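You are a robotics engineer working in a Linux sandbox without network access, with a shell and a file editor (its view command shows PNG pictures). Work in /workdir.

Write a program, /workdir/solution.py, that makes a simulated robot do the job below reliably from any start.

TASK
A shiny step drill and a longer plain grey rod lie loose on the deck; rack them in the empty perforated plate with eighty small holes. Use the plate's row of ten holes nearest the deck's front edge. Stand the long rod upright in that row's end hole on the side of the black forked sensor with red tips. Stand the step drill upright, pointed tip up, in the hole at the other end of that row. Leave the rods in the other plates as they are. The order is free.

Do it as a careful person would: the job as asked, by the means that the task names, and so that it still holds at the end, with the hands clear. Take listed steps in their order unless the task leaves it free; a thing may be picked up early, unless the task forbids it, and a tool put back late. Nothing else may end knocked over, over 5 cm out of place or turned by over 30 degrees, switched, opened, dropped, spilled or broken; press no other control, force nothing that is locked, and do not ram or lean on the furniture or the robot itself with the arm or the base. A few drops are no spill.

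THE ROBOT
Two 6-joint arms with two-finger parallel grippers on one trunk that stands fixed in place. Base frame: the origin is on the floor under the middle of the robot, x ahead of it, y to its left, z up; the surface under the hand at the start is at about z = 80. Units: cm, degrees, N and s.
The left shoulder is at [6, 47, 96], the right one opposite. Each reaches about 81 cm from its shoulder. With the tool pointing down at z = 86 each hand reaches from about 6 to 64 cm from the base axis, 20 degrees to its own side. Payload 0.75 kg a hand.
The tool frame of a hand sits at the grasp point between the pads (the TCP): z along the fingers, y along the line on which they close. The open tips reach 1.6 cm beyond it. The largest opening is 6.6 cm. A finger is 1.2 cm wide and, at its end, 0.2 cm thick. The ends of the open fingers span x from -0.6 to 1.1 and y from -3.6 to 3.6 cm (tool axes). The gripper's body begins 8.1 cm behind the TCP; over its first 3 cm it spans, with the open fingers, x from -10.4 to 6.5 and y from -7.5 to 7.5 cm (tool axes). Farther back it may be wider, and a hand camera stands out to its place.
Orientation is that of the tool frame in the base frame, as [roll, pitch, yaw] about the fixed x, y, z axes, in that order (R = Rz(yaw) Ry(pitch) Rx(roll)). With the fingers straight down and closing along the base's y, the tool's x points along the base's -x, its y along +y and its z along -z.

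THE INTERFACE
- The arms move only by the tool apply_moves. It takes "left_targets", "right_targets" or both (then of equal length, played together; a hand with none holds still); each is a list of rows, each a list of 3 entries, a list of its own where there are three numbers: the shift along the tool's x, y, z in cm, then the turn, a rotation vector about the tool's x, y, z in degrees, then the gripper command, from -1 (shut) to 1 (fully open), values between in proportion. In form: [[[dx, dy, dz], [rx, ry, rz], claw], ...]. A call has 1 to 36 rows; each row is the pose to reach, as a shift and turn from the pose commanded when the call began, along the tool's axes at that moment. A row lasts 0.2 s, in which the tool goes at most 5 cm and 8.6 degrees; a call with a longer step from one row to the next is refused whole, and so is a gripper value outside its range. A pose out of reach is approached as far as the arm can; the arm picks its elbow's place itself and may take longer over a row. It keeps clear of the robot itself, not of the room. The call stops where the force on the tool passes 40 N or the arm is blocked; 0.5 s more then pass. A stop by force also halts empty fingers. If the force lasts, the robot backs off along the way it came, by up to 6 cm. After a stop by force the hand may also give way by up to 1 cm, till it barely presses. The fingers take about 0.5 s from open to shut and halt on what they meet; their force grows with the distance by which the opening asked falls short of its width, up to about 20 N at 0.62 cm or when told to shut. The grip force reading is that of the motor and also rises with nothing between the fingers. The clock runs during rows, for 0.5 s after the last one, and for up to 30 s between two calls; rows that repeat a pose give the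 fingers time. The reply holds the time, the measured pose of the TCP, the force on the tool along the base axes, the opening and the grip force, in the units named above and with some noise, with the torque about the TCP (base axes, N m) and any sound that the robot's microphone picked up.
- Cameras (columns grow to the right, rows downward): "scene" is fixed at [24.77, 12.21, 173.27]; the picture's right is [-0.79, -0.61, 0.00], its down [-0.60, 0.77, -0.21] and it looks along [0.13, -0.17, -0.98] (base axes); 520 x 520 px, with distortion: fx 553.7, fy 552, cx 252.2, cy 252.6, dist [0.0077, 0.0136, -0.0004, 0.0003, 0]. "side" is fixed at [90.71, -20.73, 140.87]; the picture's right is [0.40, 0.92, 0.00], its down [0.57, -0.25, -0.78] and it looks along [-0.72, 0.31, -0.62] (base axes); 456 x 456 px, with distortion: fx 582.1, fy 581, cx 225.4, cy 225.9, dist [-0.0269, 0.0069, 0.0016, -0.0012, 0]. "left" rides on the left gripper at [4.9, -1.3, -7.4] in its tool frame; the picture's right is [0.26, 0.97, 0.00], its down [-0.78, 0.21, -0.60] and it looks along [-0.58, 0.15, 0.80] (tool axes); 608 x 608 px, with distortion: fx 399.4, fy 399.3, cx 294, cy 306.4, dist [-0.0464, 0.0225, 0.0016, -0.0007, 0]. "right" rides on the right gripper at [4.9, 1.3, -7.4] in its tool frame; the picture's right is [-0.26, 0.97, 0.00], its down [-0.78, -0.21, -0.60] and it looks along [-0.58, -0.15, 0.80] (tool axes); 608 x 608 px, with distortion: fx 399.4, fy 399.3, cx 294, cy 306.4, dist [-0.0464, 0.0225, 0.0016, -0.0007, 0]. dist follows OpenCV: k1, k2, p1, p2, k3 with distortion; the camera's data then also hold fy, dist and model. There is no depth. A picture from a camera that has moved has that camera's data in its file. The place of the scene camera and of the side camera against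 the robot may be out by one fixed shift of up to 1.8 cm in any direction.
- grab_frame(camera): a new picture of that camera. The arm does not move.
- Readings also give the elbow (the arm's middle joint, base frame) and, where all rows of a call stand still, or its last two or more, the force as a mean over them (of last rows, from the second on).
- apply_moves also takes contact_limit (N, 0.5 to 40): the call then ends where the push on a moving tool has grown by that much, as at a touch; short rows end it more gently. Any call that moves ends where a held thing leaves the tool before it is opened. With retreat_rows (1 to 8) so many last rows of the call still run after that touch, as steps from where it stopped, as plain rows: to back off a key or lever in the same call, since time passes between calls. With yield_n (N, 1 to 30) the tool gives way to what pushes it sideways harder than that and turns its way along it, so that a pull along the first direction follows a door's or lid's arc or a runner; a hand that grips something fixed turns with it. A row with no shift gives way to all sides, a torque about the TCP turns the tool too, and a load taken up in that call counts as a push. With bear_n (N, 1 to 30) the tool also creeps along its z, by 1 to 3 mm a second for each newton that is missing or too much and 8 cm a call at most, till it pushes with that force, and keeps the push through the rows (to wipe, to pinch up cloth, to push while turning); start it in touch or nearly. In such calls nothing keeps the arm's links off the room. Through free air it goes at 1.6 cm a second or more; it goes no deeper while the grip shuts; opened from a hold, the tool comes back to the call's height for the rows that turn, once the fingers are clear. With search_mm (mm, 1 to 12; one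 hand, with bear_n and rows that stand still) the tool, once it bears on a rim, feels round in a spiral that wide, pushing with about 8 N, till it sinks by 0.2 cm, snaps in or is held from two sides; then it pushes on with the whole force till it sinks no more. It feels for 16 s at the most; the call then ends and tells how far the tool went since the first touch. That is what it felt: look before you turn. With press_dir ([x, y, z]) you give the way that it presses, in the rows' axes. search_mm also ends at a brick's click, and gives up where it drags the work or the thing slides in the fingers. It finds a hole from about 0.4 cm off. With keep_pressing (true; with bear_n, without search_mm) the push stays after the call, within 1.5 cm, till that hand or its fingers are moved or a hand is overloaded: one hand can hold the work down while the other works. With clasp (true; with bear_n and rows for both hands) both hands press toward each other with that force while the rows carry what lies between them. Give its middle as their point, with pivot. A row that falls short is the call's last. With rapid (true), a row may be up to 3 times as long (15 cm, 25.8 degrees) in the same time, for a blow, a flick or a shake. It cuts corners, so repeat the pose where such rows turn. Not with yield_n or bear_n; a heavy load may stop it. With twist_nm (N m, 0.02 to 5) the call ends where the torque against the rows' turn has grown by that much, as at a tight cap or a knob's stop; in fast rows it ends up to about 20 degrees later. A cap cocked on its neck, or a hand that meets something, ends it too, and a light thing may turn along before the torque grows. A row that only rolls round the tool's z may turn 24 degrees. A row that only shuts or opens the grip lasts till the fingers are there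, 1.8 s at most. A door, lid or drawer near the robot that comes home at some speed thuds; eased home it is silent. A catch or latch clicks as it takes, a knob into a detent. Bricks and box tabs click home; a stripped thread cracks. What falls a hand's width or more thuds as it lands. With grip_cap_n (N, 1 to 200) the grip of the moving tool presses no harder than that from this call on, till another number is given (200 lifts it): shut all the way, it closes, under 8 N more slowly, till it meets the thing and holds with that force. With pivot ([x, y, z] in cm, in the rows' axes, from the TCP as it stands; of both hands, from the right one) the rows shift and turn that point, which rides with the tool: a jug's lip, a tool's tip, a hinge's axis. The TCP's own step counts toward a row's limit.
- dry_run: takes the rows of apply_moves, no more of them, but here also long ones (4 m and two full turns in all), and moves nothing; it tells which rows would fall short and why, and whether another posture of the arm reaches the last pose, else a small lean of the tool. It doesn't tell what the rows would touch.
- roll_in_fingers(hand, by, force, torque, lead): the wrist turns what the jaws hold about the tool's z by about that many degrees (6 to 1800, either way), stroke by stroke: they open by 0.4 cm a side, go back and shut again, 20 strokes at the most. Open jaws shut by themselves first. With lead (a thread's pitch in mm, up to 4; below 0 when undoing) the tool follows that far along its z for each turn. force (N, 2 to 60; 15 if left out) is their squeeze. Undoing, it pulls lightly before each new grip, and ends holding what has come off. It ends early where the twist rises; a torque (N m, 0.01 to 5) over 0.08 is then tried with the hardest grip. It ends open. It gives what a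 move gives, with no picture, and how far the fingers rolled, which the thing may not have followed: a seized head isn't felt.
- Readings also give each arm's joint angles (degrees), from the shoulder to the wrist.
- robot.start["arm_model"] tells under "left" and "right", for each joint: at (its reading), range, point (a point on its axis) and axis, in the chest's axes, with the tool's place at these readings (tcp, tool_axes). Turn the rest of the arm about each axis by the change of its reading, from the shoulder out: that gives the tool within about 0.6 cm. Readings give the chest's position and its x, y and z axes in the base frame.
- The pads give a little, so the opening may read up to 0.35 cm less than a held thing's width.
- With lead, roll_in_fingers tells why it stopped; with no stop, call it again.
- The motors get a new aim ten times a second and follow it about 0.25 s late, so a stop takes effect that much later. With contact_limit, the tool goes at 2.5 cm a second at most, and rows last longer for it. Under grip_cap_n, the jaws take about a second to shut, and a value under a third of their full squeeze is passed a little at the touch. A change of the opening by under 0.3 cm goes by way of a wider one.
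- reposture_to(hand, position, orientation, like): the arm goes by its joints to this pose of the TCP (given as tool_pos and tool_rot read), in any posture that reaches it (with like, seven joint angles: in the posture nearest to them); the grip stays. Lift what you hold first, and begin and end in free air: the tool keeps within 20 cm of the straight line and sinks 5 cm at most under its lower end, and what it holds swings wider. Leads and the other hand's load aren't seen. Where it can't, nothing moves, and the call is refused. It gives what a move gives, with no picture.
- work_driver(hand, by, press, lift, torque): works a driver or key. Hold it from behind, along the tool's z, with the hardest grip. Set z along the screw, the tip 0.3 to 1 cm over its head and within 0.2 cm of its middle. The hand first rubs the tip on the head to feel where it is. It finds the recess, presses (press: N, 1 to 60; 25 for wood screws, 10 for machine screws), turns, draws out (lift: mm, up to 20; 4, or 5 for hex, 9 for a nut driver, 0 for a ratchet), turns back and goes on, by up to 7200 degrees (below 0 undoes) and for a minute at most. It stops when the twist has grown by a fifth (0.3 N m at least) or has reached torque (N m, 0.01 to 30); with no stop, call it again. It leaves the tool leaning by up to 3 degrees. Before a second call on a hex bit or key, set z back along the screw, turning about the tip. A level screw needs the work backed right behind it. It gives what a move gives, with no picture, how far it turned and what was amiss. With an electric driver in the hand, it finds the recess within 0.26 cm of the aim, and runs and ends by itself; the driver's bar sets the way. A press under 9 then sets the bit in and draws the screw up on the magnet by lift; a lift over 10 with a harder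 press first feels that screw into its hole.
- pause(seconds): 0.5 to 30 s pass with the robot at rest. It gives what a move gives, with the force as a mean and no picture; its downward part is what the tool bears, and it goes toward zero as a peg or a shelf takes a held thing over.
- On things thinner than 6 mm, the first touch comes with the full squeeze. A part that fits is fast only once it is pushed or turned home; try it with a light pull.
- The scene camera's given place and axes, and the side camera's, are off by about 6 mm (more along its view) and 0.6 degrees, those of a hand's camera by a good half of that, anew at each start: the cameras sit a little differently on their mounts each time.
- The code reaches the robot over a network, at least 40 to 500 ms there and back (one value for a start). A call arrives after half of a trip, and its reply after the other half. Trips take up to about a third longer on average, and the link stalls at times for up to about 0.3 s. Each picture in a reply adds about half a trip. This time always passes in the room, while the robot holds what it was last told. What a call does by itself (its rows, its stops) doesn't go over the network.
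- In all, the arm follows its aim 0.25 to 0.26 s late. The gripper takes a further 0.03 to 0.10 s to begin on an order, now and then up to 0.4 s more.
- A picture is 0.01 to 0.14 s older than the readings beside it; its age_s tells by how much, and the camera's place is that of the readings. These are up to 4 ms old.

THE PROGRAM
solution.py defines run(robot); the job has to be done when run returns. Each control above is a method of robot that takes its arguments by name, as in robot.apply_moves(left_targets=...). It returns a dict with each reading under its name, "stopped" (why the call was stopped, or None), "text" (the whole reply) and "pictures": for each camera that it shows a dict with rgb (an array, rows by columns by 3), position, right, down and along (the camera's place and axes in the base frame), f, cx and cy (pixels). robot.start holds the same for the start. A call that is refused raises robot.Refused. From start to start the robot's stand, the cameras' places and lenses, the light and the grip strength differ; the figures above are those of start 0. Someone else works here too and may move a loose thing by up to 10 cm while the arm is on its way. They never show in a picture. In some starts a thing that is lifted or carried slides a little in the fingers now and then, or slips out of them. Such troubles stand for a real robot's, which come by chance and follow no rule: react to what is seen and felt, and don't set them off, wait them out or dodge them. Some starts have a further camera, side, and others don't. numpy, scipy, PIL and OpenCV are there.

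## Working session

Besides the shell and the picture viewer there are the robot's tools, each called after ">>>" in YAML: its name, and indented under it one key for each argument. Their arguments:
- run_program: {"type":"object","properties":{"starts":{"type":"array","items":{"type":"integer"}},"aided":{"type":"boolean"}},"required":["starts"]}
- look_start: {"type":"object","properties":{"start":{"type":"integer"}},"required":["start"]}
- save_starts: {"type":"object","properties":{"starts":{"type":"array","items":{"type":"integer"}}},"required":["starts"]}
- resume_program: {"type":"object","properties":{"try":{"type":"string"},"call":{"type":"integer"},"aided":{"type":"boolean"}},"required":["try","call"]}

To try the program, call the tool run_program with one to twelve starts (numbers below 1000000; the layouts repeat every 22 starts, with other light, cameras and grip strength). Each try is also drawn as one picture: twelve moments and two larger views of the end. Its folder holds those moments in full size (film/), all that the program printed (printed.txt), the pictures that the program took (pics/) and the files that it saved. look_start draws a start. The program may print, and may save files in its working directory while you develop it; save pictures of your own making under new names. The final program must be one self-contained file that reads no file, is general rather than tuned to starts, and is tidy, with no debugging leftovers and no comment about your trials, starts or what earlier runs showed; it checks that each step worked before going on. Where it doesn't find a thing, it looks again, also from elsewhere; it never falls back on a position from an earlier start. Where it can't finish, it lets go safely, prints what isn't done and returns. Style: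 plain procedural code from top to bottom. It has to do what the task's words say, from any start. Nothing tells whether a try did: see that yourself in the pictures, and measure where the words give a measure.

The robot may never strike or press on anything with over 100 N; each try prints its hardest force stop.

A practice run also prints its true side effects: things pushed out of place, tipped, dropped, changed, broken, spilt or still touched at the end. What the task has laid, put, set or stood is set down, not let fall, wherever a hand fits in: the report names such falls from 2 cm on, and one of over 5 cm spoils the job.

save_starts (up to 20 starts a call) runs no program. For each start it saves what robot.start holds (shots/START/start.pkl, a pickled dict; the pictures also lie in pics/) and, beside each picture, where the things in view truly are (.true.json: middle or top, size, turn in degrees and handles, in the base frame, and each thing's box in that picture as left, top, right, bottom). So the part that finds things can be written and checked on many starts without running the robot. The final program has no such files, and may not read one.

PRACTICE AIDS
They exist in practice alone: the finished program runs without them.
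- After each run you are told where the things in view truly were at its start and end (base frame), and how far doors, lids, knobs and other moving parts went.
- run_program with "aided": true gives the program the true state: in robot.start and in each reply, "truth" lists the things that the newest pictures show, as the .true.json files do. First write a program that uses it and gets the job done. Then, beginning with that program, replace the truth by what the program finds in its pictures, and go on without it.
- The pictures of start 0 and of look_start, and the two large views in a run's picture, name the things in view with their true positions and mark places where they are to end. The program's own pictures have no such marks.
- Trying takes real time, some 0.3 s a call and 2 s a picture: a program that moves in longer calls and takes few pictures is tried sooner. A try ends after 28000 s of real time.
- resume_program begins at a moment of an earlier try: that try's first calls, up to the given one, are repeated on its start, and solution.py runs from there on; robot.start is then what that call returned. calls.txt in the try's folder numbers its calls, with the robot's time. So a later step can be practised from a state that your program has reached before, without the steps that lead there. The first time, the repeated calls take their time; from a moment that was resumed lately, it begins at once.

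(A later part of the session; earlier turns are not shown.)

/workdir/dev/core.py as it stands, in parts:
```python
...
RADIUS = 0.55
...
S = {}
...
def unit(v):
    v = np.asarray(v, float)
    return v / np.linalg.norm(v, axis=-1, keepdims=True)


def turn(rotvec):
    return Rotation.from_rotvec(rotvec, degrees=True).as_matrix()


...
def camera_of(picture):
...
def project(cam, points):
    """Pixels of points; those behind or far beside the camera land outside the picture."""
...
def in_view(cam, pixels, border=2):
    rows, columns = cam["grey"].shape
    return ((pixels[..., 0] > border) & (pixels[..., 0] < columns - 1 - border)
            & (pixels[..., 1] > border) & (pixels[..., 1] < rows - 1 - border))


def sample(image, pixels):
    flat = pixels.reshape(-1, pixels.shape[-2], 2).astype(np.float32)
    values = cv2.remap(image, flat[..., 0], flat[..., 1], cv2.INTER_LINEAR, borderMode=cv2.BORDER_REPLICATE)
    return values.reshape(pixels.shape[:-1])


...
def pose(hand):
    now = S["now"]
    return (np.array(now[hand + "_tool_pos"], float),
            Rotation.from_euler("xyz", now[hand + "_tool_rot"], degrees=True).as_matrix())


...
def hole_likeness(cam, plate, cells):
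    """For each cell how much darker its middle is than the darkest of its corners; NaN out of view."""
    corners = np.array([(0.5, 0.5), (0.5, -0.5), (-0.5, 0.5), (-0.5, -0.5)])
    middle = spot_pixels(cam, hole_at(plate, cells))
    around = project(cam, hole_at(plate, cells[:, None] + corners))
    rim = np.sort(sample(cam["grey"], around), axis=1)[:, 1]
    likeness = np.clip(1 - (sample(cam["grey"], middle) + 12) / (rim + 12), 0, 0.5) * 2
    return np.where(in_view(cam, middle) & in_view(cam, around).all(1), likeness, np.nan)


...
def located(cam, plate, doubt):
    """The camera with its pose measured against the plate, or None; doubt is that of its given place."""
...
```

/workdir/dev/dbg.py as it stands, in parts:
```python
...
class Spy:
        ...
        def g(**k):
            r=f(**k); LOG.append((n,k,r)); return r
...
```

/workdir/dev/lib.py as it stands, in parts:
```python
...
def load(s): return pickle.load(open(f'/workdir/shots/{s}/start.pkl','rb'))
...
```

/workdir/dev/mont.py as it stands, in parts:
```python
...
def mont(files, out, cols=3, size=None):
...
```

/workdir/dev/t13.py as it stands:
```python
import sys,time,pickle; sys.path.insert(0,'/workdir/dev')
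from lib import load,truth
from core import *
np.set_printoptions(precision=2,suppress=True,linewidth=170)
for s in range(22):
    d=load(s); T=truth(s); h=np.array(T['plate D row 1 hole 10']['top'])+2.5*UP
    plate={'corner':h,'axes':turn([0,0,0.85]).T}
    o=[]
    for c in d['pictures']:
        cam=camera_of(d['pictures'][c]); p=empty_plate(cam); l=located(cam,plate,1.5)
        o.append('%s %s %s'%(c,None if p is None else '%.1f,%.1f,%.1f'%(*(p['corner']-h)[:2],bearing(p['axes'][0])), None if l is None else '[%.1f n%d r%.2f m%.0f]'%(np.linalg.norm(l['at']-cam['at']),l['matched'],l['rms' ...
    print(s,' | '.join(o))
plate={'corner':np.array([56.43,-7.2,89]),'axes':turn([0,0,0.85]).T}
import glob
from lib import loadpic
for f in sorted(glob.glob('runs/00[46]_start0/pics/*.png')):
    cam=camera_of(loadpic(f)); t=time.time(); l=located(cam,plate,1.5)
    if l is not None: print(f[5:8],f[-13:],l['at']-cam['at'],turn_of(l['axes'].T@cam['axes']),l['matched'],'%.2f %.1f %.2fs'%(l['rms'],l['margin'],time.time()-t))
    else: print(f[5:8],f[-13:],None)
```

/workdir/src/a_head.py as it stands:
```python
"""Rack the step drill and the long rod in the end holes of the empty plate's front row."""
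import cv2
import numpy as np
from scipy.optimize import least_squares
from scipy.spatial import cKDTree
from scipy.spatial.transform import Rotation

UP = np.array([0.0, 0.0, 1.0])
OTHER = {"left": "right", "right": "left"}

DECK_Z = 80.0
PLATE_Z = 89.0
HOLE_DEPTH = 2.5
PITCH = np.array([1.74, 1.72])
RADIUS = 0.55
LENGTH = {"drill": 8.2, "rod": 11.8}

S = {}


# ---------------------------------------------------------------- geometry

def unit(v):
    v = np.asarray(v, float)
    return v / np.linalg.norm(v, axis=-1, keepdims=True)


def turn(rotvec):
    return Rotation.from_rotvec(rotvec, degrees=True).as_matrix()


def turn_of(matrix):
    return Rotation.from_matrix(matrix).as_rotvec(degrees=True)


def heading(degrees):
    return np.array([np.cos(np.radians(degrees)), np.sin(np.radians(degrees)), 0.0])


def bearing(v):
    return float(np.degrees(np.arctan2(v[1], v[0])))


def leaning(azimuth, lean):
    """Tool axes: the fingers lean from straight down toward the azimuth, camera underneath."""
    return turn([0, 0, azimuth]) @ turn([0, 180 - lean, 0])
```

```bash
cd /workdir; python3 - <<'E'
s=open('src/e_plate.py').read()
s=s.replace('''    """For each cell how much darker its middle is than the darkest of its corners; NaN out of view."""
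    corners = np.array([(0.5, 0.5), (0.5, -0.5), (-0.5, 0.5), (-0.5, -0.5)])
''','''    """For each cell how much darker its middle is than the ring round it (0 to 1); NaN out of view."""
    corners = np.array([(i, j) for i in (-0.5, 0, 0.5) for j in (-0.5, 0, 0.5) if i or j])
''')
open('src/e_plate.py','w').write(s)
E
cat > src/f_rod.py <<'E'
# ---------------------------------------------------------------- a rod seen by the hand cameras

def side_frame(cam, foot, axis):
    """Unit vectors across the rod as the camera sees it and from the rod toward the camera."""
    toward = cam["at"] - foot
    toward = unit(toward - (toward @ axis) * axis)
    return np.cross(axis, toward), toward


def edge_strength(cam, points, outward, step):
    """How much the picture changes across each point, from 0 to 1; most where it is brighter outside."""
    rise = sample(cam["grey"], project(cam, points + step * outward)) - sample(cam["grey"], project(cam, points - step * outward))
    rise = np.where(rise > 0, rise, -0.6 * rise)
    return rise / (rise + 12) * in_view(cam, project(cam, points))


def pixel_size(cam, point):
    return float((point - cam["at"]) @ cam["axes"][2] / cam["K"][0, 0])


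def find_flanks(cam, foot, axis, span, reach, widths=(1.0,)):
    """The rod's two outline edges in one picture: rays to the edge points, their sides and weights."""
    across = side_frame(cam, foot, axis)[0]
    s = np.arange(span[0], span[1], 0.1)
    centres = foot + s[:, None] * axis
    pixel = pixel_size(cam, centres.mean(0))
    step = pixel / 2
    n = int((max(reach) + RADIUS * max(widths)) / step) + 8
    u = np.arange(-n, n + 1) * step
    points = centres[:, None] + u[None, :, None] * across
    strength = {side: edge_strength(cam, points, side * across, 0.9 * pixel) for side in (-1, 1)}
    low, high = (np.linspace(-r, r, 2 * int(min(r / step, 20)) + 1) for r in reach)
    low, high, width = (g.ravel() for g in np.meshgrid(low, high, widths))
    line = low[:, None] + (high - low)[:, None] * np.linspace(0, 1, len(s))
    columns = {side: np.round((line + side * RADIUS * width[:, None]) / step).astype(int) + n for side in (-1, 1)}
    rows = np.arange(len(s))
    score = sum(np.sqrt(strength[side][rows, columns[side]].mean(1)) for side in (-1, 1))
    best = np.argmax(score - 0.04 * ((low / reach[0]) ** 2 + (high / reach[1]) ** 2))
    found, sides, weights = [], [], []
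    for side in (-1, 1):
        window = columns[side][best][:, None] + np.arange(-3, 4)
        values = strength[side][rows[:, None], window]
        peak = np.clip(values.argmax(1), 1, 5)
        a, b, c = (values[rows, peak + k] for k in (-1, 0, 1))
        offset = u[window[rows, peak]] + step * np.clip((c - a) / (2 * np.maximum(2 * b - a - c, 1e-3)), -1, 1)
        found.append(unit(centres + offset[:, None] * across - cam["at"]))
        sides.append(np.full(len(s), side))
        weights.append(np.clip((b - 0.25) / 0.45, 0, 1) * (b >= np.maximum(a, c)))
    weights = np.concatenate(weights)
    return {"cam": cam, "rays": np.concatenate(found), "sides": np.concatenate(sides), "weights": weights,
            "pixel": pixel, "clear": float(weights.mean())}


def find_end(cam, foot, axis, reach):
    """How far along the axis the rod's flat end lies from foot, by its rim, and how clearly it shows."""
    across, toward = side_frame(cam, foot, axis)
    angles = np.radians(np.arange(-60, 61, 6))[:, None]
    facing = np.sign((cam["at"] - foot) @ axis)
    rim = (RADIUS - 0.02) * (np.sin(angles) * across + facing * np.cos(angles) * toward)
    pixel = pixel_size(cam, foot)
    s = np.arange(-reach, reach, pixel / 2)
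    strength = edge_strength(cam, foot + s[:, None, None] * axis + rim, -axis, 1.1 * pixel).mean(1)
    best = np.argmax(strength - 0.1 * (s / reach) ** 2)
    return float(s[best]), float(strength[best])


def fit_axis(flanks, foot, axis, span, doubt):
    """The axis that both outline edges touch in every picture; doubt (cm) ties it to the given one."""
    a = unit(np.cross(axis, flanks[0]["cam"]["at"] - foot))
    plane = np.array([a, np.cross(axis, a)])

    def line(x):
        low = foot + x[:2] @ plane
        return low, unit(foot + span[1] * axis + x[2:4] @ plane - low)

    def misses(x):
        low, along = line(x)
        out = [x[:4] / doubt, x[4:] / 0.25]
        for f, blur in zip(flanks, x[4:]):
            beside = unit(np.cross(f["rays"], along)) @ (f["cam"]["at"] - low)
            out.append(0.7 * f["weights"] * ((beside - f["sides"] * RADIUS) / f["pixel"] - f["sides"] * blur))
        return np.concatenate(out)
    rough = least_squares(misses, np.zeros(4 + len(flanks)))
    return line(least_squares(misses, rough.x, loss="soft_l1", f_scale=0.4).x)


E
cat src/a_head.py src/b_cam.py src/c_deck.py src/d_arm.py src/e_plate.py src/f_rod.py > dev/core.py
python3 dev/t13.py | cut -c1-200 | head -8
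cat > dev/t15.py <<'E'
import sys,time,pickle; sys.path.insert(0,'/workdir/dev')
from core import *
from mont import mont
np.set_printoptions(precision=3,suppress=True,linewidth=170)
L=pickle.load(open('runs/006_start0/log.pkl','rb'))
plate={'corner':np.array([56.43,-7.2,89]),'axes':turn([0,0,0.85]).T}
pics=[]
for n,k,r in L:
    if n=='grab_frame': pics.append((k['camera'],camera_of(r['pictures'][k['camera']]),S['now'],r.get('truth')))
    else: S['now']=r
def draw(cam,foot,axis,span,k=3):
    c=project(cam,foot+axis*span[1]/2); w=3.4/pixel_size(cam,foot); k=240/w
    M=np.array([[k,0,160-k*c[0]],[0,k,240-k*c[1]]]); im=cv2.warpAffine(cam['rgb'][:,:,::-1],M,(320,480),flags=cv2.INTER_CUBIC)
    ac,tw=side_frame(cam,foot,axis)
    P=[foot+s*axis+sd*RADIUS*ac for s in np.arange(0,span[1],0.2) for sd in (-1,1)]+[foot+RADIUS*(np.sin(a)*ac+np.cos(a)*tw) for a in np.arange(0,6.3,0.3)]
    for uv in project(cam,np.array(P)): cv2.circle(im,tuple(np.round((M@np.r_[uv,1])*4).astype(int)),3,(0,255,0),-1,cv2.LINE_AA,2)
    return im
if __name__=='__main__':
    ims=[]
    name,cam,S['now'],_=pics[5]; p,R=pose('right'); t=np.radians(60)
    axis=-R@np.array([np.sin(t),0,np.cos(t)]); foot=p+R@[0.2,0,1.1]-5*axis; span=(0.2,3.9)
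    for reach,widths in (((0.7,0.5),np.linspace(0.9,1.1,9)),((0.08,0.08),(0.99,1,1.01))):
        f=find_flanks(cam,foot,axis,span,reach,widths); foot,axis=fit_axis([f],foot,axis,span,0.4)
        e,c=find_end(cam,foot,axis,0.9); foot=foot+e*axis
        print(f['clear'],e,c,R.T@(foot-p),R.T@axis)
    ims.append(draw(cam,foot,axis,span))
    fc,ac=cam['axes']@(foot-cam['at']),cam['axes']@axis; print('mono',fc,ac)
    for i,j in ((7,8),(9,10),(11,12)):
        h=located(pics[i][1],plate,1.5); o=located(pics[j][1],plate,1.5)
        foot,axis=h['at']+fc@h['axes'],ac@h['axes']
        for reach in ((0.6,0.4),(0.1,0.1)):
            fl=[find_flanks(h,foot,axis,span,(0.08,0.08),(0.98,0.99,1,1.01,1.02)),find_flanks(o,foot,axis,span,reach)]
            foot,axis=fit_axis(fl,foot,axis,span,0.3)
            ends=[find_end(c,foot,axis,0.6) for c in (h,o)]; foot=foot+ends[0][0]*axis
        print([f['clear'] for f in fl],ends,'cam',h['axes']@(foot-h['at']),h['axes']@axis,'world',foot,axis,'mid',foot+4.1*axis)
        print([ (t['centre'],t['tilt']) for t in pics[i][3] if t['name']=='step drill'])
        ims+=[draw(h,foot,axis,span),draw(o,foot,axis,span)]
    mont(ims[:1]+ims[3:],'dev/m1.png',5)
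E
python3 dev/t15.py
```

```text
0 scene -0.0,-0.3,1.2 [0.9 n80 r0.15 m8] | right None None | left None [0.8 n41 r0.19 m3] | side None [1.1 n68 r0.16 m4]
1 scene 1.2,0.3,0.8 [1.0 n78 r0.11 m7] | right None None | left None [0.6 n23 r0.22 m3] | side 0.3,-0.1,0.7 [0.5 n80 r0.13 m8]
2 scene -0.7,0.7,0.7 [1.2 n76 r0.11 m7] | right None [0.2 n40 r0.22 m1] | left None [1.2 n40 r0.25 m3] | side 0.1,0.2,0.9 [0.9 n80 r0.16 m8]
3 scene -0.7,-0.7,0.5 [1.0 n80 r0.11 m8] | right None None | left None [1.2 n27 r0.25 m3] | side -1.4,0.5,0.6 [1.3 n80 r0.13 m8]
4 scene -0.2,-0.2,0.4 [1.1 n80 r0.16 m8] | right None [0.5 n68 r0.31 m1] | left None [0.8 n32 r0.30 m3] | side -0.4,0.5,0.7 [1.3 n79 r0.13 m7]
5 scene None [1.5 n60 r0.13 m3] | right None [1.2 n63 r0.28 m1] | left None [1.1 n21 r0.31 m2] | side 0.2,0.7,0.5 [1.3 n80 r0.14 m8]
6 scene None [0.9 n55 r0.13 m2] | right None [1.2 n65 r0.18 m1] | left None [0.7 n65 r0.21 m1] | side -0.8,-1.0,0.7 [1.2 n80 r0.14 m8]
7 scene 0.4,-0.2,1.0 [1.1 n80 r0.15 m8] | right None None | left None [0.9 n43 r0.26 m3] | side None [0.8 n59 r0.10 m3]
0.9324324131011963 -0.0028850354360591135 0.8110471367835999 [ 4.071 -0.329  4.4  ] [-0.876 -0.001 -0.482]
1.0 -0.023782889798534712 0.8099201917648315 [ 4.065 -0.337  4.461] [-0.873 -0.    -0.487]
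mono [-1.371 -6.162 10.29 ] [0.222 0.969 0.111]
[0.5931675434112549, 0.947913408279419] [(-0.0033311709640285736, 0.8838171362876892), (0.006692325592200121, 0.7445220947265625)] cam [-1.368 -6.074 10.14 ] [0.23  0.967 0.108] world [55.797 -6.904 92.04 ] [0.041 0.03  0.999] mid [55.963 -6.779 96.135]
[([55.9, -6.8, 96.2], 3)]
[0.6468889117240906, 0.9970030784606934] [(0.0035871641239314522, 0.6900074481964111), (0.013197112893231666, 0.8437642455101013)] cam [-1.36  -6.038 10.045] [0.228 0.968 0.105] world [55.792 -6.692 90.498] [0.035 0.018 0.999] mid [55.936 -6.62  94.595]
[([56.0, -6.7, 94.6], 2)]
[0.6507362723350525, 0.9967028498649597] [(-0.009480013601087078, 0.5815628170967102), (-0.007976645145403971, 0.5222803950309753)] cam [-1.354 -6.027 10.035] [0.226 0.969 0.105] world [55.808 -6.674 89.51 ] [0.035 0.017 0.999] mid [55.951 -6.606 93.607]
[([56.0, -6.6, 93.6], 3)]
```

View /workdir/dev/m1.png

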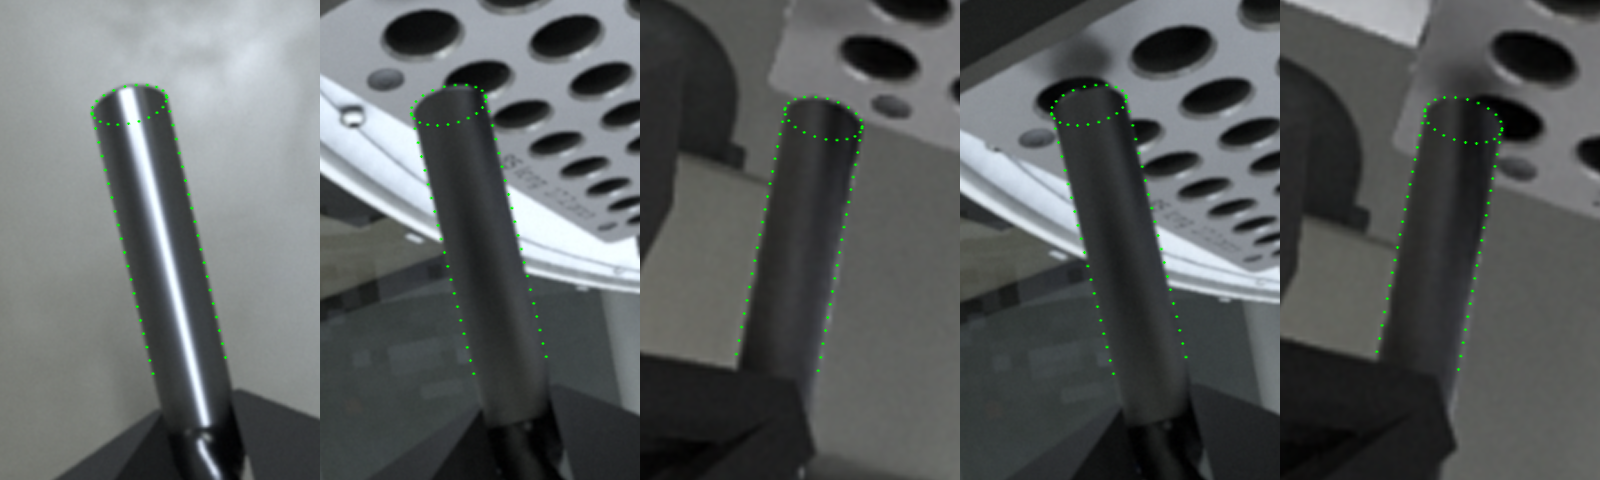

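```bash
cd /workdir; ls; ls src dev runs; wc -l src/*; cat src/a_head.py src/b_cam.py src/c_deck.py
```

```text
dev
pics
runs
shots
solution.py
src
start0
dev:
base.py
core.py
dbg.py
lib.py
m1.png
m2.png
mont.py
p1.py
plate0.py
summ.py
t1.py
t10.py
t11.py
t12.py
t13.py
t14.py
t15.py
t2.py
t3.py
t4.py
t5.py
t6.py
t7.py
t8.py
t9.py

runs:
003_start0
004_start0
005_start3
006_start0

src:
a_head.py
b_cam.py
c_deck.py
d_arm.py
e_plate.py
f_rod.py
   48 src/a_head.py
   52 src/b_cam.py
   72 src/c_deck.py
  114 src/d_arm.py
  146 src/e_plate.py
   86 src/f_rod.py
  518 total
"""Rack the step drill and the long rod in the end holes of the empty plate's front row."""
import cv2
import numpy as np
from scipy.optimize import least_squares
from scipy.spatial import cKDTree
from scipy.spatial.transform import Rotation

UP = np.array([0.0, 0.0, 1.0])
OTHER = {"left": "right", "right": "left"}

DECK_Z = 80.0
PLATE_Z = 89.0
HOLE_DEPTH = 2.5
PITCH = np.array([1.74, 1.72])
RADIUS = 0.55
LENGTH = {"drill": 8.2, "rod": 11.8}

S = {}


# ---------------------------------------------------------------- geometry

def unit(v):
    v = np.asarray(v, float)
    return v / np.linalg.norm(v, axis=-1, keepdims=True)


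def turn(rotvec):
    return Rotation.from_rotvec(rotvec, degrees=True).as_matrix()


def turn_of(matrix):
    return Rotation.from_matrix(matrix).as_rotvec(degrees=True)


def heading(degrees):
    return np.array([np.cos(np.radians(degrees)), np.sin(np.radians(degrees)), 0.0])


def bearing(v):
    return float(np.degrees(np.arctan2(v[1], v[0])))


def leaning(azimuth, lean):
    """Tool axes: the fingers lean from straight down toward the azimuth, camera underneath."""
    return turn([0, 0, azimuth]) @ turn([0, 180 - lean, 0])


# ---------------------------------------------------------------- cameras

def camera_of(picture):
    u, _, v = np.linalg.svd(np.array([picture["right"], picture["down"], picture["along"]], float))
    rgb = np.asarray(picture["rgb"], np.uint8)
    return {"at": np.array(picture["position"], float), "axes": u @ v, "rgb": rgb,
            "grey": cv2.cvtColor(rgb, cv2.COLOR_RGB2GRAY).astype(np.float32),
            "K": np.array([[picture["f"], 0, picture["cx"]],
                           [0, picture.get("fy", picture["f"]), picture["cy"]], [0, 0, 1.0]]),
            "dist": np.array(picture.get("dist", np.zeros(5)), float)}


def project(cam, points):
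    """Pixels of points; those behind or far beside the camera land outside the picture."""
    c = (np.asarray(points, float) - cam["at"]) @ cam["axes"].T
    depth = np.maximum(c[..., 2], 1e-3)
    x, y = np.clip(c[..., 0] / depth, -1.3, 1.3), np.clip(c[..., 1] / depth, -1.3, 1.3)
    k1, k2, p1, p2, k3 = cam["dist"]
    r = x * x + y * y
    g = 1 + r * (k1 + r * (k2 + r * k3))
    K = cam["K"]
    return np.stack([K[0, 0] * (x * g + 2 * p1 * x * y + p2 * (r + 2 * x * x)) + K[0, 2],
                     K[1, 1] * (y * g + p1 * (r + 2 * y * y) + 2 * p2 * x * y) + K[1, 2]], -1)


def rays(cam, pixels):
    flat = cv2.undistortPoints(np.asarray(pixels, float).reshape(-1, 1, 2), cam["K"], cam["dist"]).reshape(-1, 2)
    return unit(np.c_[flat, np.ones(len(flat))] @ cam["axes"])


def on_level(cam, pixels, z):
    d = rays(cam, pixels)
    return cam["at"] + d * ((z - cam["at"][2]) / np.minimum(d[:, 2], -1e-3))[:, None]


def in_view(cam, pixels, border=2):
    rows, columns = cam["grey"].shape
    return ((pixels[..., 0] > border) & (pixels[..., 0] < columns - 1 - border)
            & (pixels[..., 1] > border) & (pixels[..., 1] < rows - 1 - border))


def sample(image, pixels):
    flat = pixels.reshape(-1, pixels.shape[-2], 2).astype(np.float32)
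    values = cv2.remap(image, flat[..., 0], flat[..., 1], cv2.INTER_LINEAR, borderMode=cv2.BORDER_REPLICATE)
    return values.reshape(pixels.shape[:-1])


def shifted(cam, change):
    """The camera turned by change[:3] (degrees, base axes) and moved by change[3:]."""
    return dict(cam, at=cam["at"] + change[3:6], axes=cam["axes"] @ turn(change[:3]).T)


# ---------------------------------------------------------------- things lying on the deck

def deck_patch(cam, origin, along, a, b):
    """Log brightness of the level of a lying rod's axis, on a grid along and across a direction."""
    points = origin + a[:, None, None] * along + b[None, :, None] * np.cross(UP, along)
    pixels = project(cam, points)
    return np.log(sample(cam["grey"], pixels) + 10), in_view(cam, pixels)


def measure_bar(cam, middle, along, length):
    """Ends, direction and flutes of a bar on the deck, or None if it isn't a whole, free bar."""
    step = 0.05
    a, b = np.arange(-length / 2 - 1.6, length / 2 + 1.6, step), np.arange(-1.8, 1.81, step)
    blur = max(1.0, 0.7 * np.linalg.norm(cam["at"] - middle) / cam["K"][0, 0] / step)
    for _ in range(3):
        patch, seen = deck_patch(cam, middle, along, a, b)
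        patch = cv2.GaussianBlur(patch, (0, 0), blur)
        across, lengthwise = np.abs(np.gradient(patch, axis=1)) / step, np.abs(np.gradient(patch, axis=0)) / step
        busy = cv2.blur(across, (int(2 * RADIUS / step) + 3, 1))
        body = np.abs(a) < length / 2 - 0.5
        centres = b[np.argmax(busy[body] * (np.abs(b) < 0.9), axis=1)]
        slope, offset = np.polyfit(a[body], centres, 1)
        middle = middle + offset * np.cross(UP, along)
        along = unit(along + slope * np.cross(UP, along))
    core = np.abs(b) < 0.4
    profile = across[:, core].mean(1)
    level = np.median(profile[body])
    inside = np.flatnonzero(profile > 0.35 * level)
    runs = np.split(inside, np.flatnonzero(np.diff(inside) > 0.5 / step) + 1)
    run_ = max(runs, key=len)
    if len(run_) < 4 / step or run_[0] < 0.6 / step or run_[-1] > len(a) - 0.6 / step:
        return None
    first, last = run_[0], run_[-1]
    near = slice(first - 10, last + 11)
    if not seen[near][:, np.abs(b) < 1.0].all():
        return None
    beyond = np.r_[patch[first - 11:first - 7, core].mean(), patch[last + 8:last + 12, core].mean()]
    flanks = np.r_[np.median(patch[near][:, b < -1.2]), np.median(patch[near][:, b > 1.2])]
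    calm = np.median(across[near][:, np.abs(b) > 1.2])
    if np.ptp(np.r_[beyond, flanks]) > 0.6 or level < max(0.35, 3.5 * calm):
        return None
    n = int(2.4 / step)
    flutes = [lengthwise[first + 8:first + 8 + n, core].mean(), lengthwise[last - 8 - n:last - 8, core].mean()]
    sign = 1 if flutes[0] > flutes[1] else -1
    return {"middle": middle + along * (a[first] + a[last]) / 2, "to_foot": sign * along,
            "length": a[last] - a[first], "flutes": max(flutes) / (min(flutes) + 0.03), "contrast": level / calm}


def bars_on_deck(cam):
    step = 0.1
    xs, ys = np.arange(16, 52, step), np.arange(-50, 50, step)
    origin = np.array([0, 0, DECK_Z + RADIUS])
    patch, seen = deck_patch(cam, origin, heading(0), xs, ys)
    patch = cv2.GaussianBlur(patch, (0, 0), 0.7)
    ground = cv2.medianBlur(np.clip((patch - 2) * 70, 0, 255).astype(np.uint8), 41) / 70 + 2
    bars = []
    for contrast in (0.3, 0.2, 0.45, 0.13):
        mask = ((np.abs(patch - ground) > contrast) & seen).astype(np.uint8)
        mask = cv2.morphologyEx(mask, cv2.MORPH_CLOSE, cv2.getStructuringElement(cv2.MORPH_ELLIPSE, (7, 7)))
        for outline in cv2.findContours(mask, cv2.RETR_LIST, cv2.CHAIN_APPROX_SIMPLE)[0]:
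            (column, row), (w, h), angle = cv2.minAreaRect(outline)
            if not (6.0 < max(w, h) * step < 14.5 and 0.5 < min(w, h) * step < 2.6):
                continue
            middle = origin + [xs[0] + row * step, ys[0] + column * step, 0]
            if any(np.linalg.norm(middle - bar["middle"]) < 1.0 for bar in bars):
                continue
            bar = measure_bar(cam, middle, heading(90 - angle if w > h else -angle), max(w, h) * step)
            if bar:
                bars.append(bar)
    return bars
```

```bash
cd /workdir; cat src/d_arm.py src/e_plate.py src/f_rod.py
```

```text
# ---------------------------------------------------------------- arms

JOINTS = [0, 1, 3, 4, 5, 6]


def read_arm_models(start):
    chest = np.array(start["chest position"], float)
    for hand in OTHER:
        m = start["arm_model"][hand]
        u, _, v = np.linalg.svd(np.array(m["tool_axes"], float).T)
        S[hand] = {"at": np.array(m["at"], float)[JOINTS], "range": np.array(m["range"], float)[JOINTS],
                   "point": np.array(m["point"], float)[JOINTS] + chest, "axis": unit(np.array(m["axis"])[JOINTS]),
                   "tcp": np.array(m["tcp"], float) + chest, "tool": u @ v, "claw": 1.0}


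def forward(hand, q):
    """Tool place, tool axes and the tool's motion (cm, degrees) for a degree of each joint."""
    arm = S[hand]
    R, t, points, axes = np.eye(3), np.zeros(3), [], []
    for step, point, axis in zip(turn((q - arm["at"])[:, None] * arm["axis"]), arm["point"], arm["axis"]):
        points.append(R @ point + t)
        axes.append(R @ axis)
        t, R = t + R @ (point - step @ point), R @ step
    p = R @ arm["tcp"] + t
    return p, R @ arm["tool"], np.c_[np.radians(np.cross(axes, p - np.array(points))), axes].T


def inverse(hand, p, R, seed=None):
    """Joint angles with the elbow and wrist bent the usual way, or None if there are none."""
    low, high = S[hand]["range"].T + [[4], [-4]]
    low[2], low[4] = 22, 12
    weight = np.array([1, 1, 1, 0.3, 0.3, 0.3])
    for start in ([seed] if seed is not None else []) + [[45, 25, 75, 0, 60, roll] for roll in (0, -110, 110)]:
        q = np.clip(np.array(start, float), low, high)
        for _ in range(40):
            here, axes, J = forward(hand, q)
            miss, J = weight * np.r_[p - here, turn_of(R @ axes.T)], weight[:, None] * J
            if np.linalg.norm(miss) < 0.01:
                return q
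            step = np.linalg.solve(J.T @ J + 2e-4 * np.eye(6), J.T @ miss)
            q = np.clip(q + step * min(1, 30 / np.abs(step).max()), low, high)
    return None


def pose(hand):
    now = S["now"]
    return (np.array(now[hand + "_tool_pos"], float),
            Rotation.from_euler("xyz", now[hand + "_tool_rot"], degrees=True).as_matrix())


def joints(hand):
    return np.array(S["now"][hand + "_joint angles"], float)[JOINTS]


def gap(hand):
    return float(S["now"][hand + "_finger_gap"])


def look(name):
    return camera_of(S["robot"].grab_frame(camera=name)["pictures"][name])


def play(hand, steps, **options):
    """One call through (shift, turn) pairs in base axes, counted from the present command."""
    R = pose(hand)[1]
    rows = [[(R.T @ shift).tolist(), (R.T @ rotvec).tolist(), S[hand]["claw"]] for shift, rotvec in steps]
    S["now"] = S["robot"].apply_moves(**{hand + "_targets": rows}, **options)
    return S["now"]["stopped"] is None


def nudge(hand, shift, rotvec=(0, 0, 0), speed=2.0, **options):
    shift, rotvec = np.array(shift, float), np.array(rotvec, float)
    n = int(np.clip(np.ceil(max(np.linalg.norm(shift) / speed, np.linalg.norm(rotvec) / 5)), 1, 35))
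    return play(hand, [(shift * k / n, rotvec * k / n) for k in [*range(1, n + 1), n]], **options)


def set_claw(hand, opening):
    S[hand]["claw"] = float(np.clip(opening / 3.3 - 1, -1, 1))
    play(hand, [(np.zeros(3), np.zeros(3))] * 4)


def travel(hand, p, R, speed=2.5):
    """Straight to a pose, the wrist turning as its joints run evenly; tells whether it got there."""
    q0 = joints(hand)
    q1 = inverse(hand, p, R, q0)
    if q1 is None:
        return False
    p0 = pose(hand)[0]
    n = int(np.ceil(max(np.linalg.norm(p - p0) / speed, np.linalg.norm(q1 - q0) / 6.5, 2)))
    places = [p0 + (p - p0) * k / n for k in range(n + 1)]
    axes = [forward(hand, q0 + (q1 - q0) * k / n)[1] for k in range(n + 1)]
    for first in range(0, n, 18):
        steps = [(places[k] - places[first], turn_of(axes[k] @ axes[first].T))
                 for k in range(first + 1, min(first + 18, n) + 1)]
        if not play(hand, fine_enough(steps)):
            return False
    here, now = pose(hand)
    miss, twist = p - here, turn_of(R @ now.T)
    if np.linalg.norm(miss) > 1.0 or np.linalg.norm(twist) > 3:
        nudge(hand, 0.7 * miss, 0.7 * twist)
    return np.linalg.norm(p - pose(hand)[0]) < 2.0


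def fine_enough(steps):
    """The same way with a row put in wherever one would be too long."""
    rows, last = [], (np.zeros(3), np.zeros(3))
    for shift, rotvec in steps:
        if np.linalg.norm(turn_of(turn(rotvec) @ turn(last[1]).T)) > 8.3:
            rows.append(((shift + last[0]) / 2, (rotvec + last[1]) / 2))
        last = (shift, rotvec)
        rows.append(last)
    return rows


# ---------------------------------------------------------------- the plate

GRID = np.array([(i, j) for i in range(8) for j in range(10)])


def hole_at(plate, cells):
    """Top of the holes (row from the front, column from the right)."""
    return plate["corner"] + (np.asarray(cells, float) * PITCH) @ plate["axes"][:2]


def dark_ovals(cam):
    """Rows of column, row, short and long diameter of the dark oval spots."""
    grey = cv2.GaussianBlur(cam["grey"], (0, 0), 0.6)
    found = []
    for level in (0.42, 0.56, 0.72):
        for size in (61, 15):
            ground = cv2.morphologyEx(grey, cv2.MORPH_CLOSE, np.ones((size, size), np.uint8))
            for outline in cv2.findContours((grey < level * ground).astype(np.uint8),
                                            cv2.RETR_LIST, cv2.CHAIN_APPROX_NONE)[0]:
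                area = -cv2.contourArea(outline, True)
                if not 10 <= len(outline) <= 260 or area < 8 or not in_view(cam, outline, 0).all():
                    continue
                (u, v), (w, h), _ = cv2.fitEllipse(outline)
                if 0.9 < area / (np.pi * w * h / 4 + 1e-9) < 1.06 and cv2.arcLength(outline, True) < 2.0 * (w + h) + 2:
                    same = [f for f in found if abs(f[0] - u) < 0.4 * w and abs(f[1] - v) < 0.4 * w]
                    if all(h > 1.25 * f[3] for f in same):
                        found = [f for f in found if f not in same] + [(u, v, w + 1, h + 1)]
    return np.array(found).reshape(-1, 4)


def lattices(cam, ovals):
    """Groups of ovals that lie on a square grid of the plate's pitch: (cells, pixels) of each."""
    if len(ovals) < 10:
        return []
    flat = on_level(cam, ovals[:, :2], PLATE_Z)
    size = ovals[:, 3] / cam["K"][0, 0] * ((flat - cam["at"]) @ cam["axes"][2])
    keep = (size > 0.7) & (size < 2.3)
    ovals, flat = ovals[keep], flat[keep, :2]
    groups, used = [], np.zeros(len(flat), bool)
    tree = cKDTree(flat)
    for seed in np.argsort(-ovals[:, 2]):
        d = flat - flat[seed]
        n = np.linalg.norm(d, axis=1) / PITCH[0]
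        near = [k for k in np.argsort(n)[1:9] if 0.6 < n[k] < 1.5]
        if used[seed] or len(near) < 3:
            continue
        ahead, aside = (d[max(near, key=lambda k: abs(d[k, c]) / n[k])] for c in (0, 1))
        if abs(unit(ahead)[0]) < 0.85 or abs(unit(aside)[1]) < 0.85:
            continue
        cells, queue = {(0, 0): seed}, [((0, 0), ahead * np.sign(ahead[0]), aside * np.sign(aside[1]))]
        while queue:
            (i, j), ahead, aside = queue.pop(0)
            for di, dj in ((1, 0), (-1, 0), (0, 1), (0, -1)):
                miss, k = tree.query(flat[cells[i, j]] + di * ahead + dj * aside)
                if (i + di, j + dj) not in cells and miss < 0.2 * PITCH[0] and k not in cells.values():
                    cells[i + di, j + dj] = k
                    step = flat[k] - flat[cells[i, j]]
                    queue.append(((i + di, j + dj), (ahead + step * di) / 2 if di else ahead,
                                  (aside + step * dj) / 2 if dj else aside))
        members = list(cells.values())
        if len(cells) >= 10 and np.ptp(list(cells), axis=0).min() >= 2:
            used[members] = True
            groups.append((np.array(list(cells)), ovals[members, :2]))
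    return groups


def spot_pixels(cam, holes):
    """Where the dark middles of holes show; the chamfer and perspective pull them toward the camera."""
    d = holes - cam["at"]
    level = np.linalg.norm(d[:, :2], axis=1) + 1e-6
    hidden = 0.08 * level / np.maximum(-d[:, 2], 1.0)
    pull = (hidden + np.minimum(hidden, 0.08)) / 2 + 0.36 * level / (d * d).sum(1)
    return project(cam, holes - (pull / level)[:, None] * d * [1, 1, 0])


def fit_camera(cam, holes, pixels):
    def misses(change):
        return np.r_[(spot_pixels(shifted(cam, change), holes) - pixels).ravel(), change * 0.02]
    rough = least_squares(misses, np.zeros(6), loss="soft_l1", f_scale=1.0)
    return shifted(cam, least_squares(misses, rough.x, loss="cauchy", f_scale=0.4).x)


def hole_likeness(cam, plate, cells):
    """For each cell how much darker its middle is than the ring round it (0 to 1); NaN out of view."""
    corners = np.array([(i, j) for i in (-0.5, 0, 0.5) for j in (-0.5, 0, 0.5) if i or j])
    middle = spot_pixels(cam, hole_at(plate, cells))
    around = project(cam, hole_at(plate, cells[:, None] + corners))
    rim = np.sort(sample(cam["grey"], around), axis=1)[:, 1]
    likeness = np.clip(1 - (sample(cam["grey"], middle) + 12) / (rim + 12), 0, 0.5) * 2
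    return np.where(in_view(cam, middle) & in_view(cam, around).all(1), likeness, np.nan)


def placements(cam, plate, cells, pixels):
    """The camera's true pose for each way the 8 by 10 holes can cover a lattice, with its evidence."""
    cells = cells - np.round(cells.mean(0) - [3.5, 4.5]).astype(int)
    slide = (hole_at(plate, cells) - on_level(cam, pixels, PLATE_Z)).mean(0)
    fitted = fit_camera(dict(cam, at=cam["at"] + slide), hole_at(plate, cells), pixels)
    wide = np.array([(i, j) for i in range(-4, 12) for j in range(-5, 15)])
    evidence = np.nan_to_num(hole_likeness(fitted, plate, wide) - 0.25).reshape(16, 20)
    return [(evidence[i:i + 8, j:j + 10].sum(),
             dict(fitted, at=fitted["at"] - hole_at(plate, (i - 4, j - 5)) + plate["corner"]))
            for i in range(9) for j in range(11)]


def located(cam, plate, doubt):
    """The camera with its pose measured against the plate, or None; doubt is that of its given place."""
    ovals = dark_ovals(cam)
    options = [(score - (np.linalg.norm(option["at"] - cam["at"]) / doubt) ** 2 / 2, option)
               for cells, pixels in sorted(lattices(cam, ovals), key=lambda g: -len(g[0]))[:3]
               for score, option in placements(cam, plate, cells, pixels)]
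    if not options:
        return None
    score, best = max(options, key=lambda option: option[0])
    rival = max(s for s, option in options if np.linalg.norm(option["at"] - best["at"]) > 1.2)
    if score < 6 or score - rival < 1.0:
        return None
    holes = hole_at(plate, GRID)
    for reach in (3.0, 1.5):
        miss, k = cKDTree(ovals[:, :2]).query(spot_pixels(best, holes))
        matched = miss < reach
        if matched.sum() < 10:
            return None
        best = fit_camera(best, holes[matched], ovals[k[matched], :2])
    return dict(best, matched=int(matched.sum()), rms=float(np.sqrt(np.mean(miss[matched] ** 2))), margin=score - rival)


def plate_as_seen(cam, true_cam, plate):
    """The plate's pose in the base frame if the camera's given pose is believed."""
    flat = on_level(cam, project(true_cam, hole_at(plate, GRID[:30])), PLATE_Z)
    yaw = bearing(flat[9::10].mean(0) - flat[0::10].mean(0)) - 90
    seen = {"corner": np.zeros(3), "axes": turn([0, 0, yaw]).T}
    return dict(seen, corner=(flat - hole_at(seen, GRID[:30])).mean(0))


def empty_plate(cam):
    """The plate that shows eighty open holes in this picture, or None."""
    model = {"corner": np.array([0, 0, PLATE_Z]), "axes": np.eye(3)}
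    for cells, pixels in lattices(cam, dark_ovals(cam)):
        if len(cells) >= 40:
            true_cam = max(placements(cam, model, cells, pixels), key=lambda option: option[0])[1]
            is_open = (np.nan_to_num(hole_likeness(true_cam, model, GRID)) > 0.3).reshape(8, 10)
            if is_open.sum() >= 70 and is_open.sum(0).min() >= 4 and is_open.sum(1).min() >= 5:
                return plate_as_seen(cam, true_cam, model)
    return None


# ---------------------------------------------------------------- a rod seen by the hand cameras

def side_frame(cam, foot, axis):
    """Unit vectors across the rod as the camera sees it and from the rod toward the camera."""
    toward = cam["at"] - foot
    toward = unit(toward - (toward @ axis) * axis)
    return np.cross(axis, toward), toward


def edge_strength(cam, points, outward, step):
    """How much the picture changes across each point, from 0 to 1; most where it is brighter outside."""
    rise = sample(cam["grey"], project(cam, points + step * outward)) - sample(cam["grey"], project(cam, points - step * outward))
    rise = np.where(rise > 0, rise, -0.6 * rise)
    return rise / (rise + 12) * in_view(cam, project(cam, points))


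def pixel_size(cam, point):
    return float((point - cam["at"]) @ cam["axes"][2] / cam["K"][0, 0])


def find_flanks(cam, foot, axis, span, reach, widths=(1.0,)):
    """The rod's two outline edges in one picture: rays to the edge points, their sides and weights."""
    across = side_frame(cam, foot, axis)[0]
    s = np.arange(span[0], span[1], 0.1)
    centres = foot + s[:, None] * axis
    pixel = pixel_size(cam, centres.mean(0))
    step = pixel / 2
    n = int((max(reach) + RADIUS * max(widths)) / step) + 8
    u = np.arange(-n, n + 1) * step
    points = centres[:, None] + u[None, :, None] * across
    strength = {side: edge_strength(cam, points, side * across, 0.9 * pixel) for side in (-1, 1)}
    low, high = (np.linspace(-r, r, 2 * int(min(r / step, 20)) + 1) for r in reach)
    low, high, width = (g.ravel() for g in np.meshgrid(low, high, widths))
    line = low[:, None] + (high - low)[:, None] * np.linspace(0, 1, len(s))
    columns = {side: np.round((line + side * RADIUS * width[:, None]) / step).astype(int) + n for side in (-1, 1)}
    rows = np.arange(len(s))
    score = sum(np.sqrt(strength[side][rows, columns[side]].mean(1)) for side in (-1, 1))
    best = np.argmax(score - 0.04 * ((low / reach[0]) ** 2 + (high / reach[1]) ** 2))
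    found, sides, weights = [], [], []
    for side in (-1, 1):
        window = columns[side][best][:, None] + np.arange(-3, 4)
        values = strength[side][rows[:, None], window]
        peak = np.clip(values.argmax(1), 1, 5)
        a, b, c = (values[rows, peak + k] for k in (-1, 0, 1))
        offset = u[window[rows, peak]] + step * np.clip((c - a) / (2 * np.maximum(2 * b - a - c, 1e-3)), -1, 1)
        found.append(unit(centres + offset[:, None] * across - cam["at"]))
        sides.append(np.full(len(s), side))
        weights.append(np.clip((b - 0.25) / 0.45, 0, 1) * (b >= np.maximum(a, c)))
    weights = np.concatenate(weights)
    return {"cam": cam, "rays": np.concatenate(found), "sides": np.concatenate(sides), "weights": weights,
            "pixel": pixel, "clear": float(weights.mean())}


def find_end(cam, foot, axis, reach):
    """How far along the axis the rod's flat end lies from foot, by its rim, and how clearly it shows."""
    across, toward = side_frame(cam, foot, axis)
    angles = np.radians(np.arange(-60, 61, 6))[:, None]
    facing = np.sign((cam["at"] - foot) @ axis)
    rim = (RADIUS - 0.02) * (np.sin(angles) * across + facing * np.cos(angles) * toward)
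    pixel = pixel_size(cam, foot)
    s = np.arange(-reach, reach, pixel / 2)
    strength = edge_strength(cam, foot + s[:, None, None] * axis + rim, -axis, 1.1 * pixel).mean(1)
    best = np.argmax(strength - 0.1 * (s / reach) ** 2)
    return float(s[best]), float(strength[best])


def fit_axis(flanks, foot, axis, span, doubt):
    """The axis that both outline edges touch in every picture; doubt (cm) ties it to the given one."""
    a = unit(np.cross(axis, flanks[0]["cam"]["at"] - foot))
    plane = np.array([a, np.cross(axis, a)])

    def line(x):
        low = foot + x[:2] @ plane
        return low, unit(foot + span[1] * axis + x[2:4] @ plane - low)

    def misses(x):
        low, along = line(x)
        out = [x[:4] / doubt, x[4:] / 0.25]
        for f, blur in zip(flanks, x[4:]):
            beside = unit(np.cross(f["rays"], along)) @ (f["cam"]["at"] - low)
            out.append(0.7 * f["weights"] * ((beside - f["sides"] * RADIUS) / f["pixel"] - f["sides"] * blur))
        return np.concatenate(out)
    rough = least_squares(misses, np.zeros(4 + len(flanks)))
    return line(least_squares(misses, rough.x, loss="soft_l1", f_scale=0.4).x)
```

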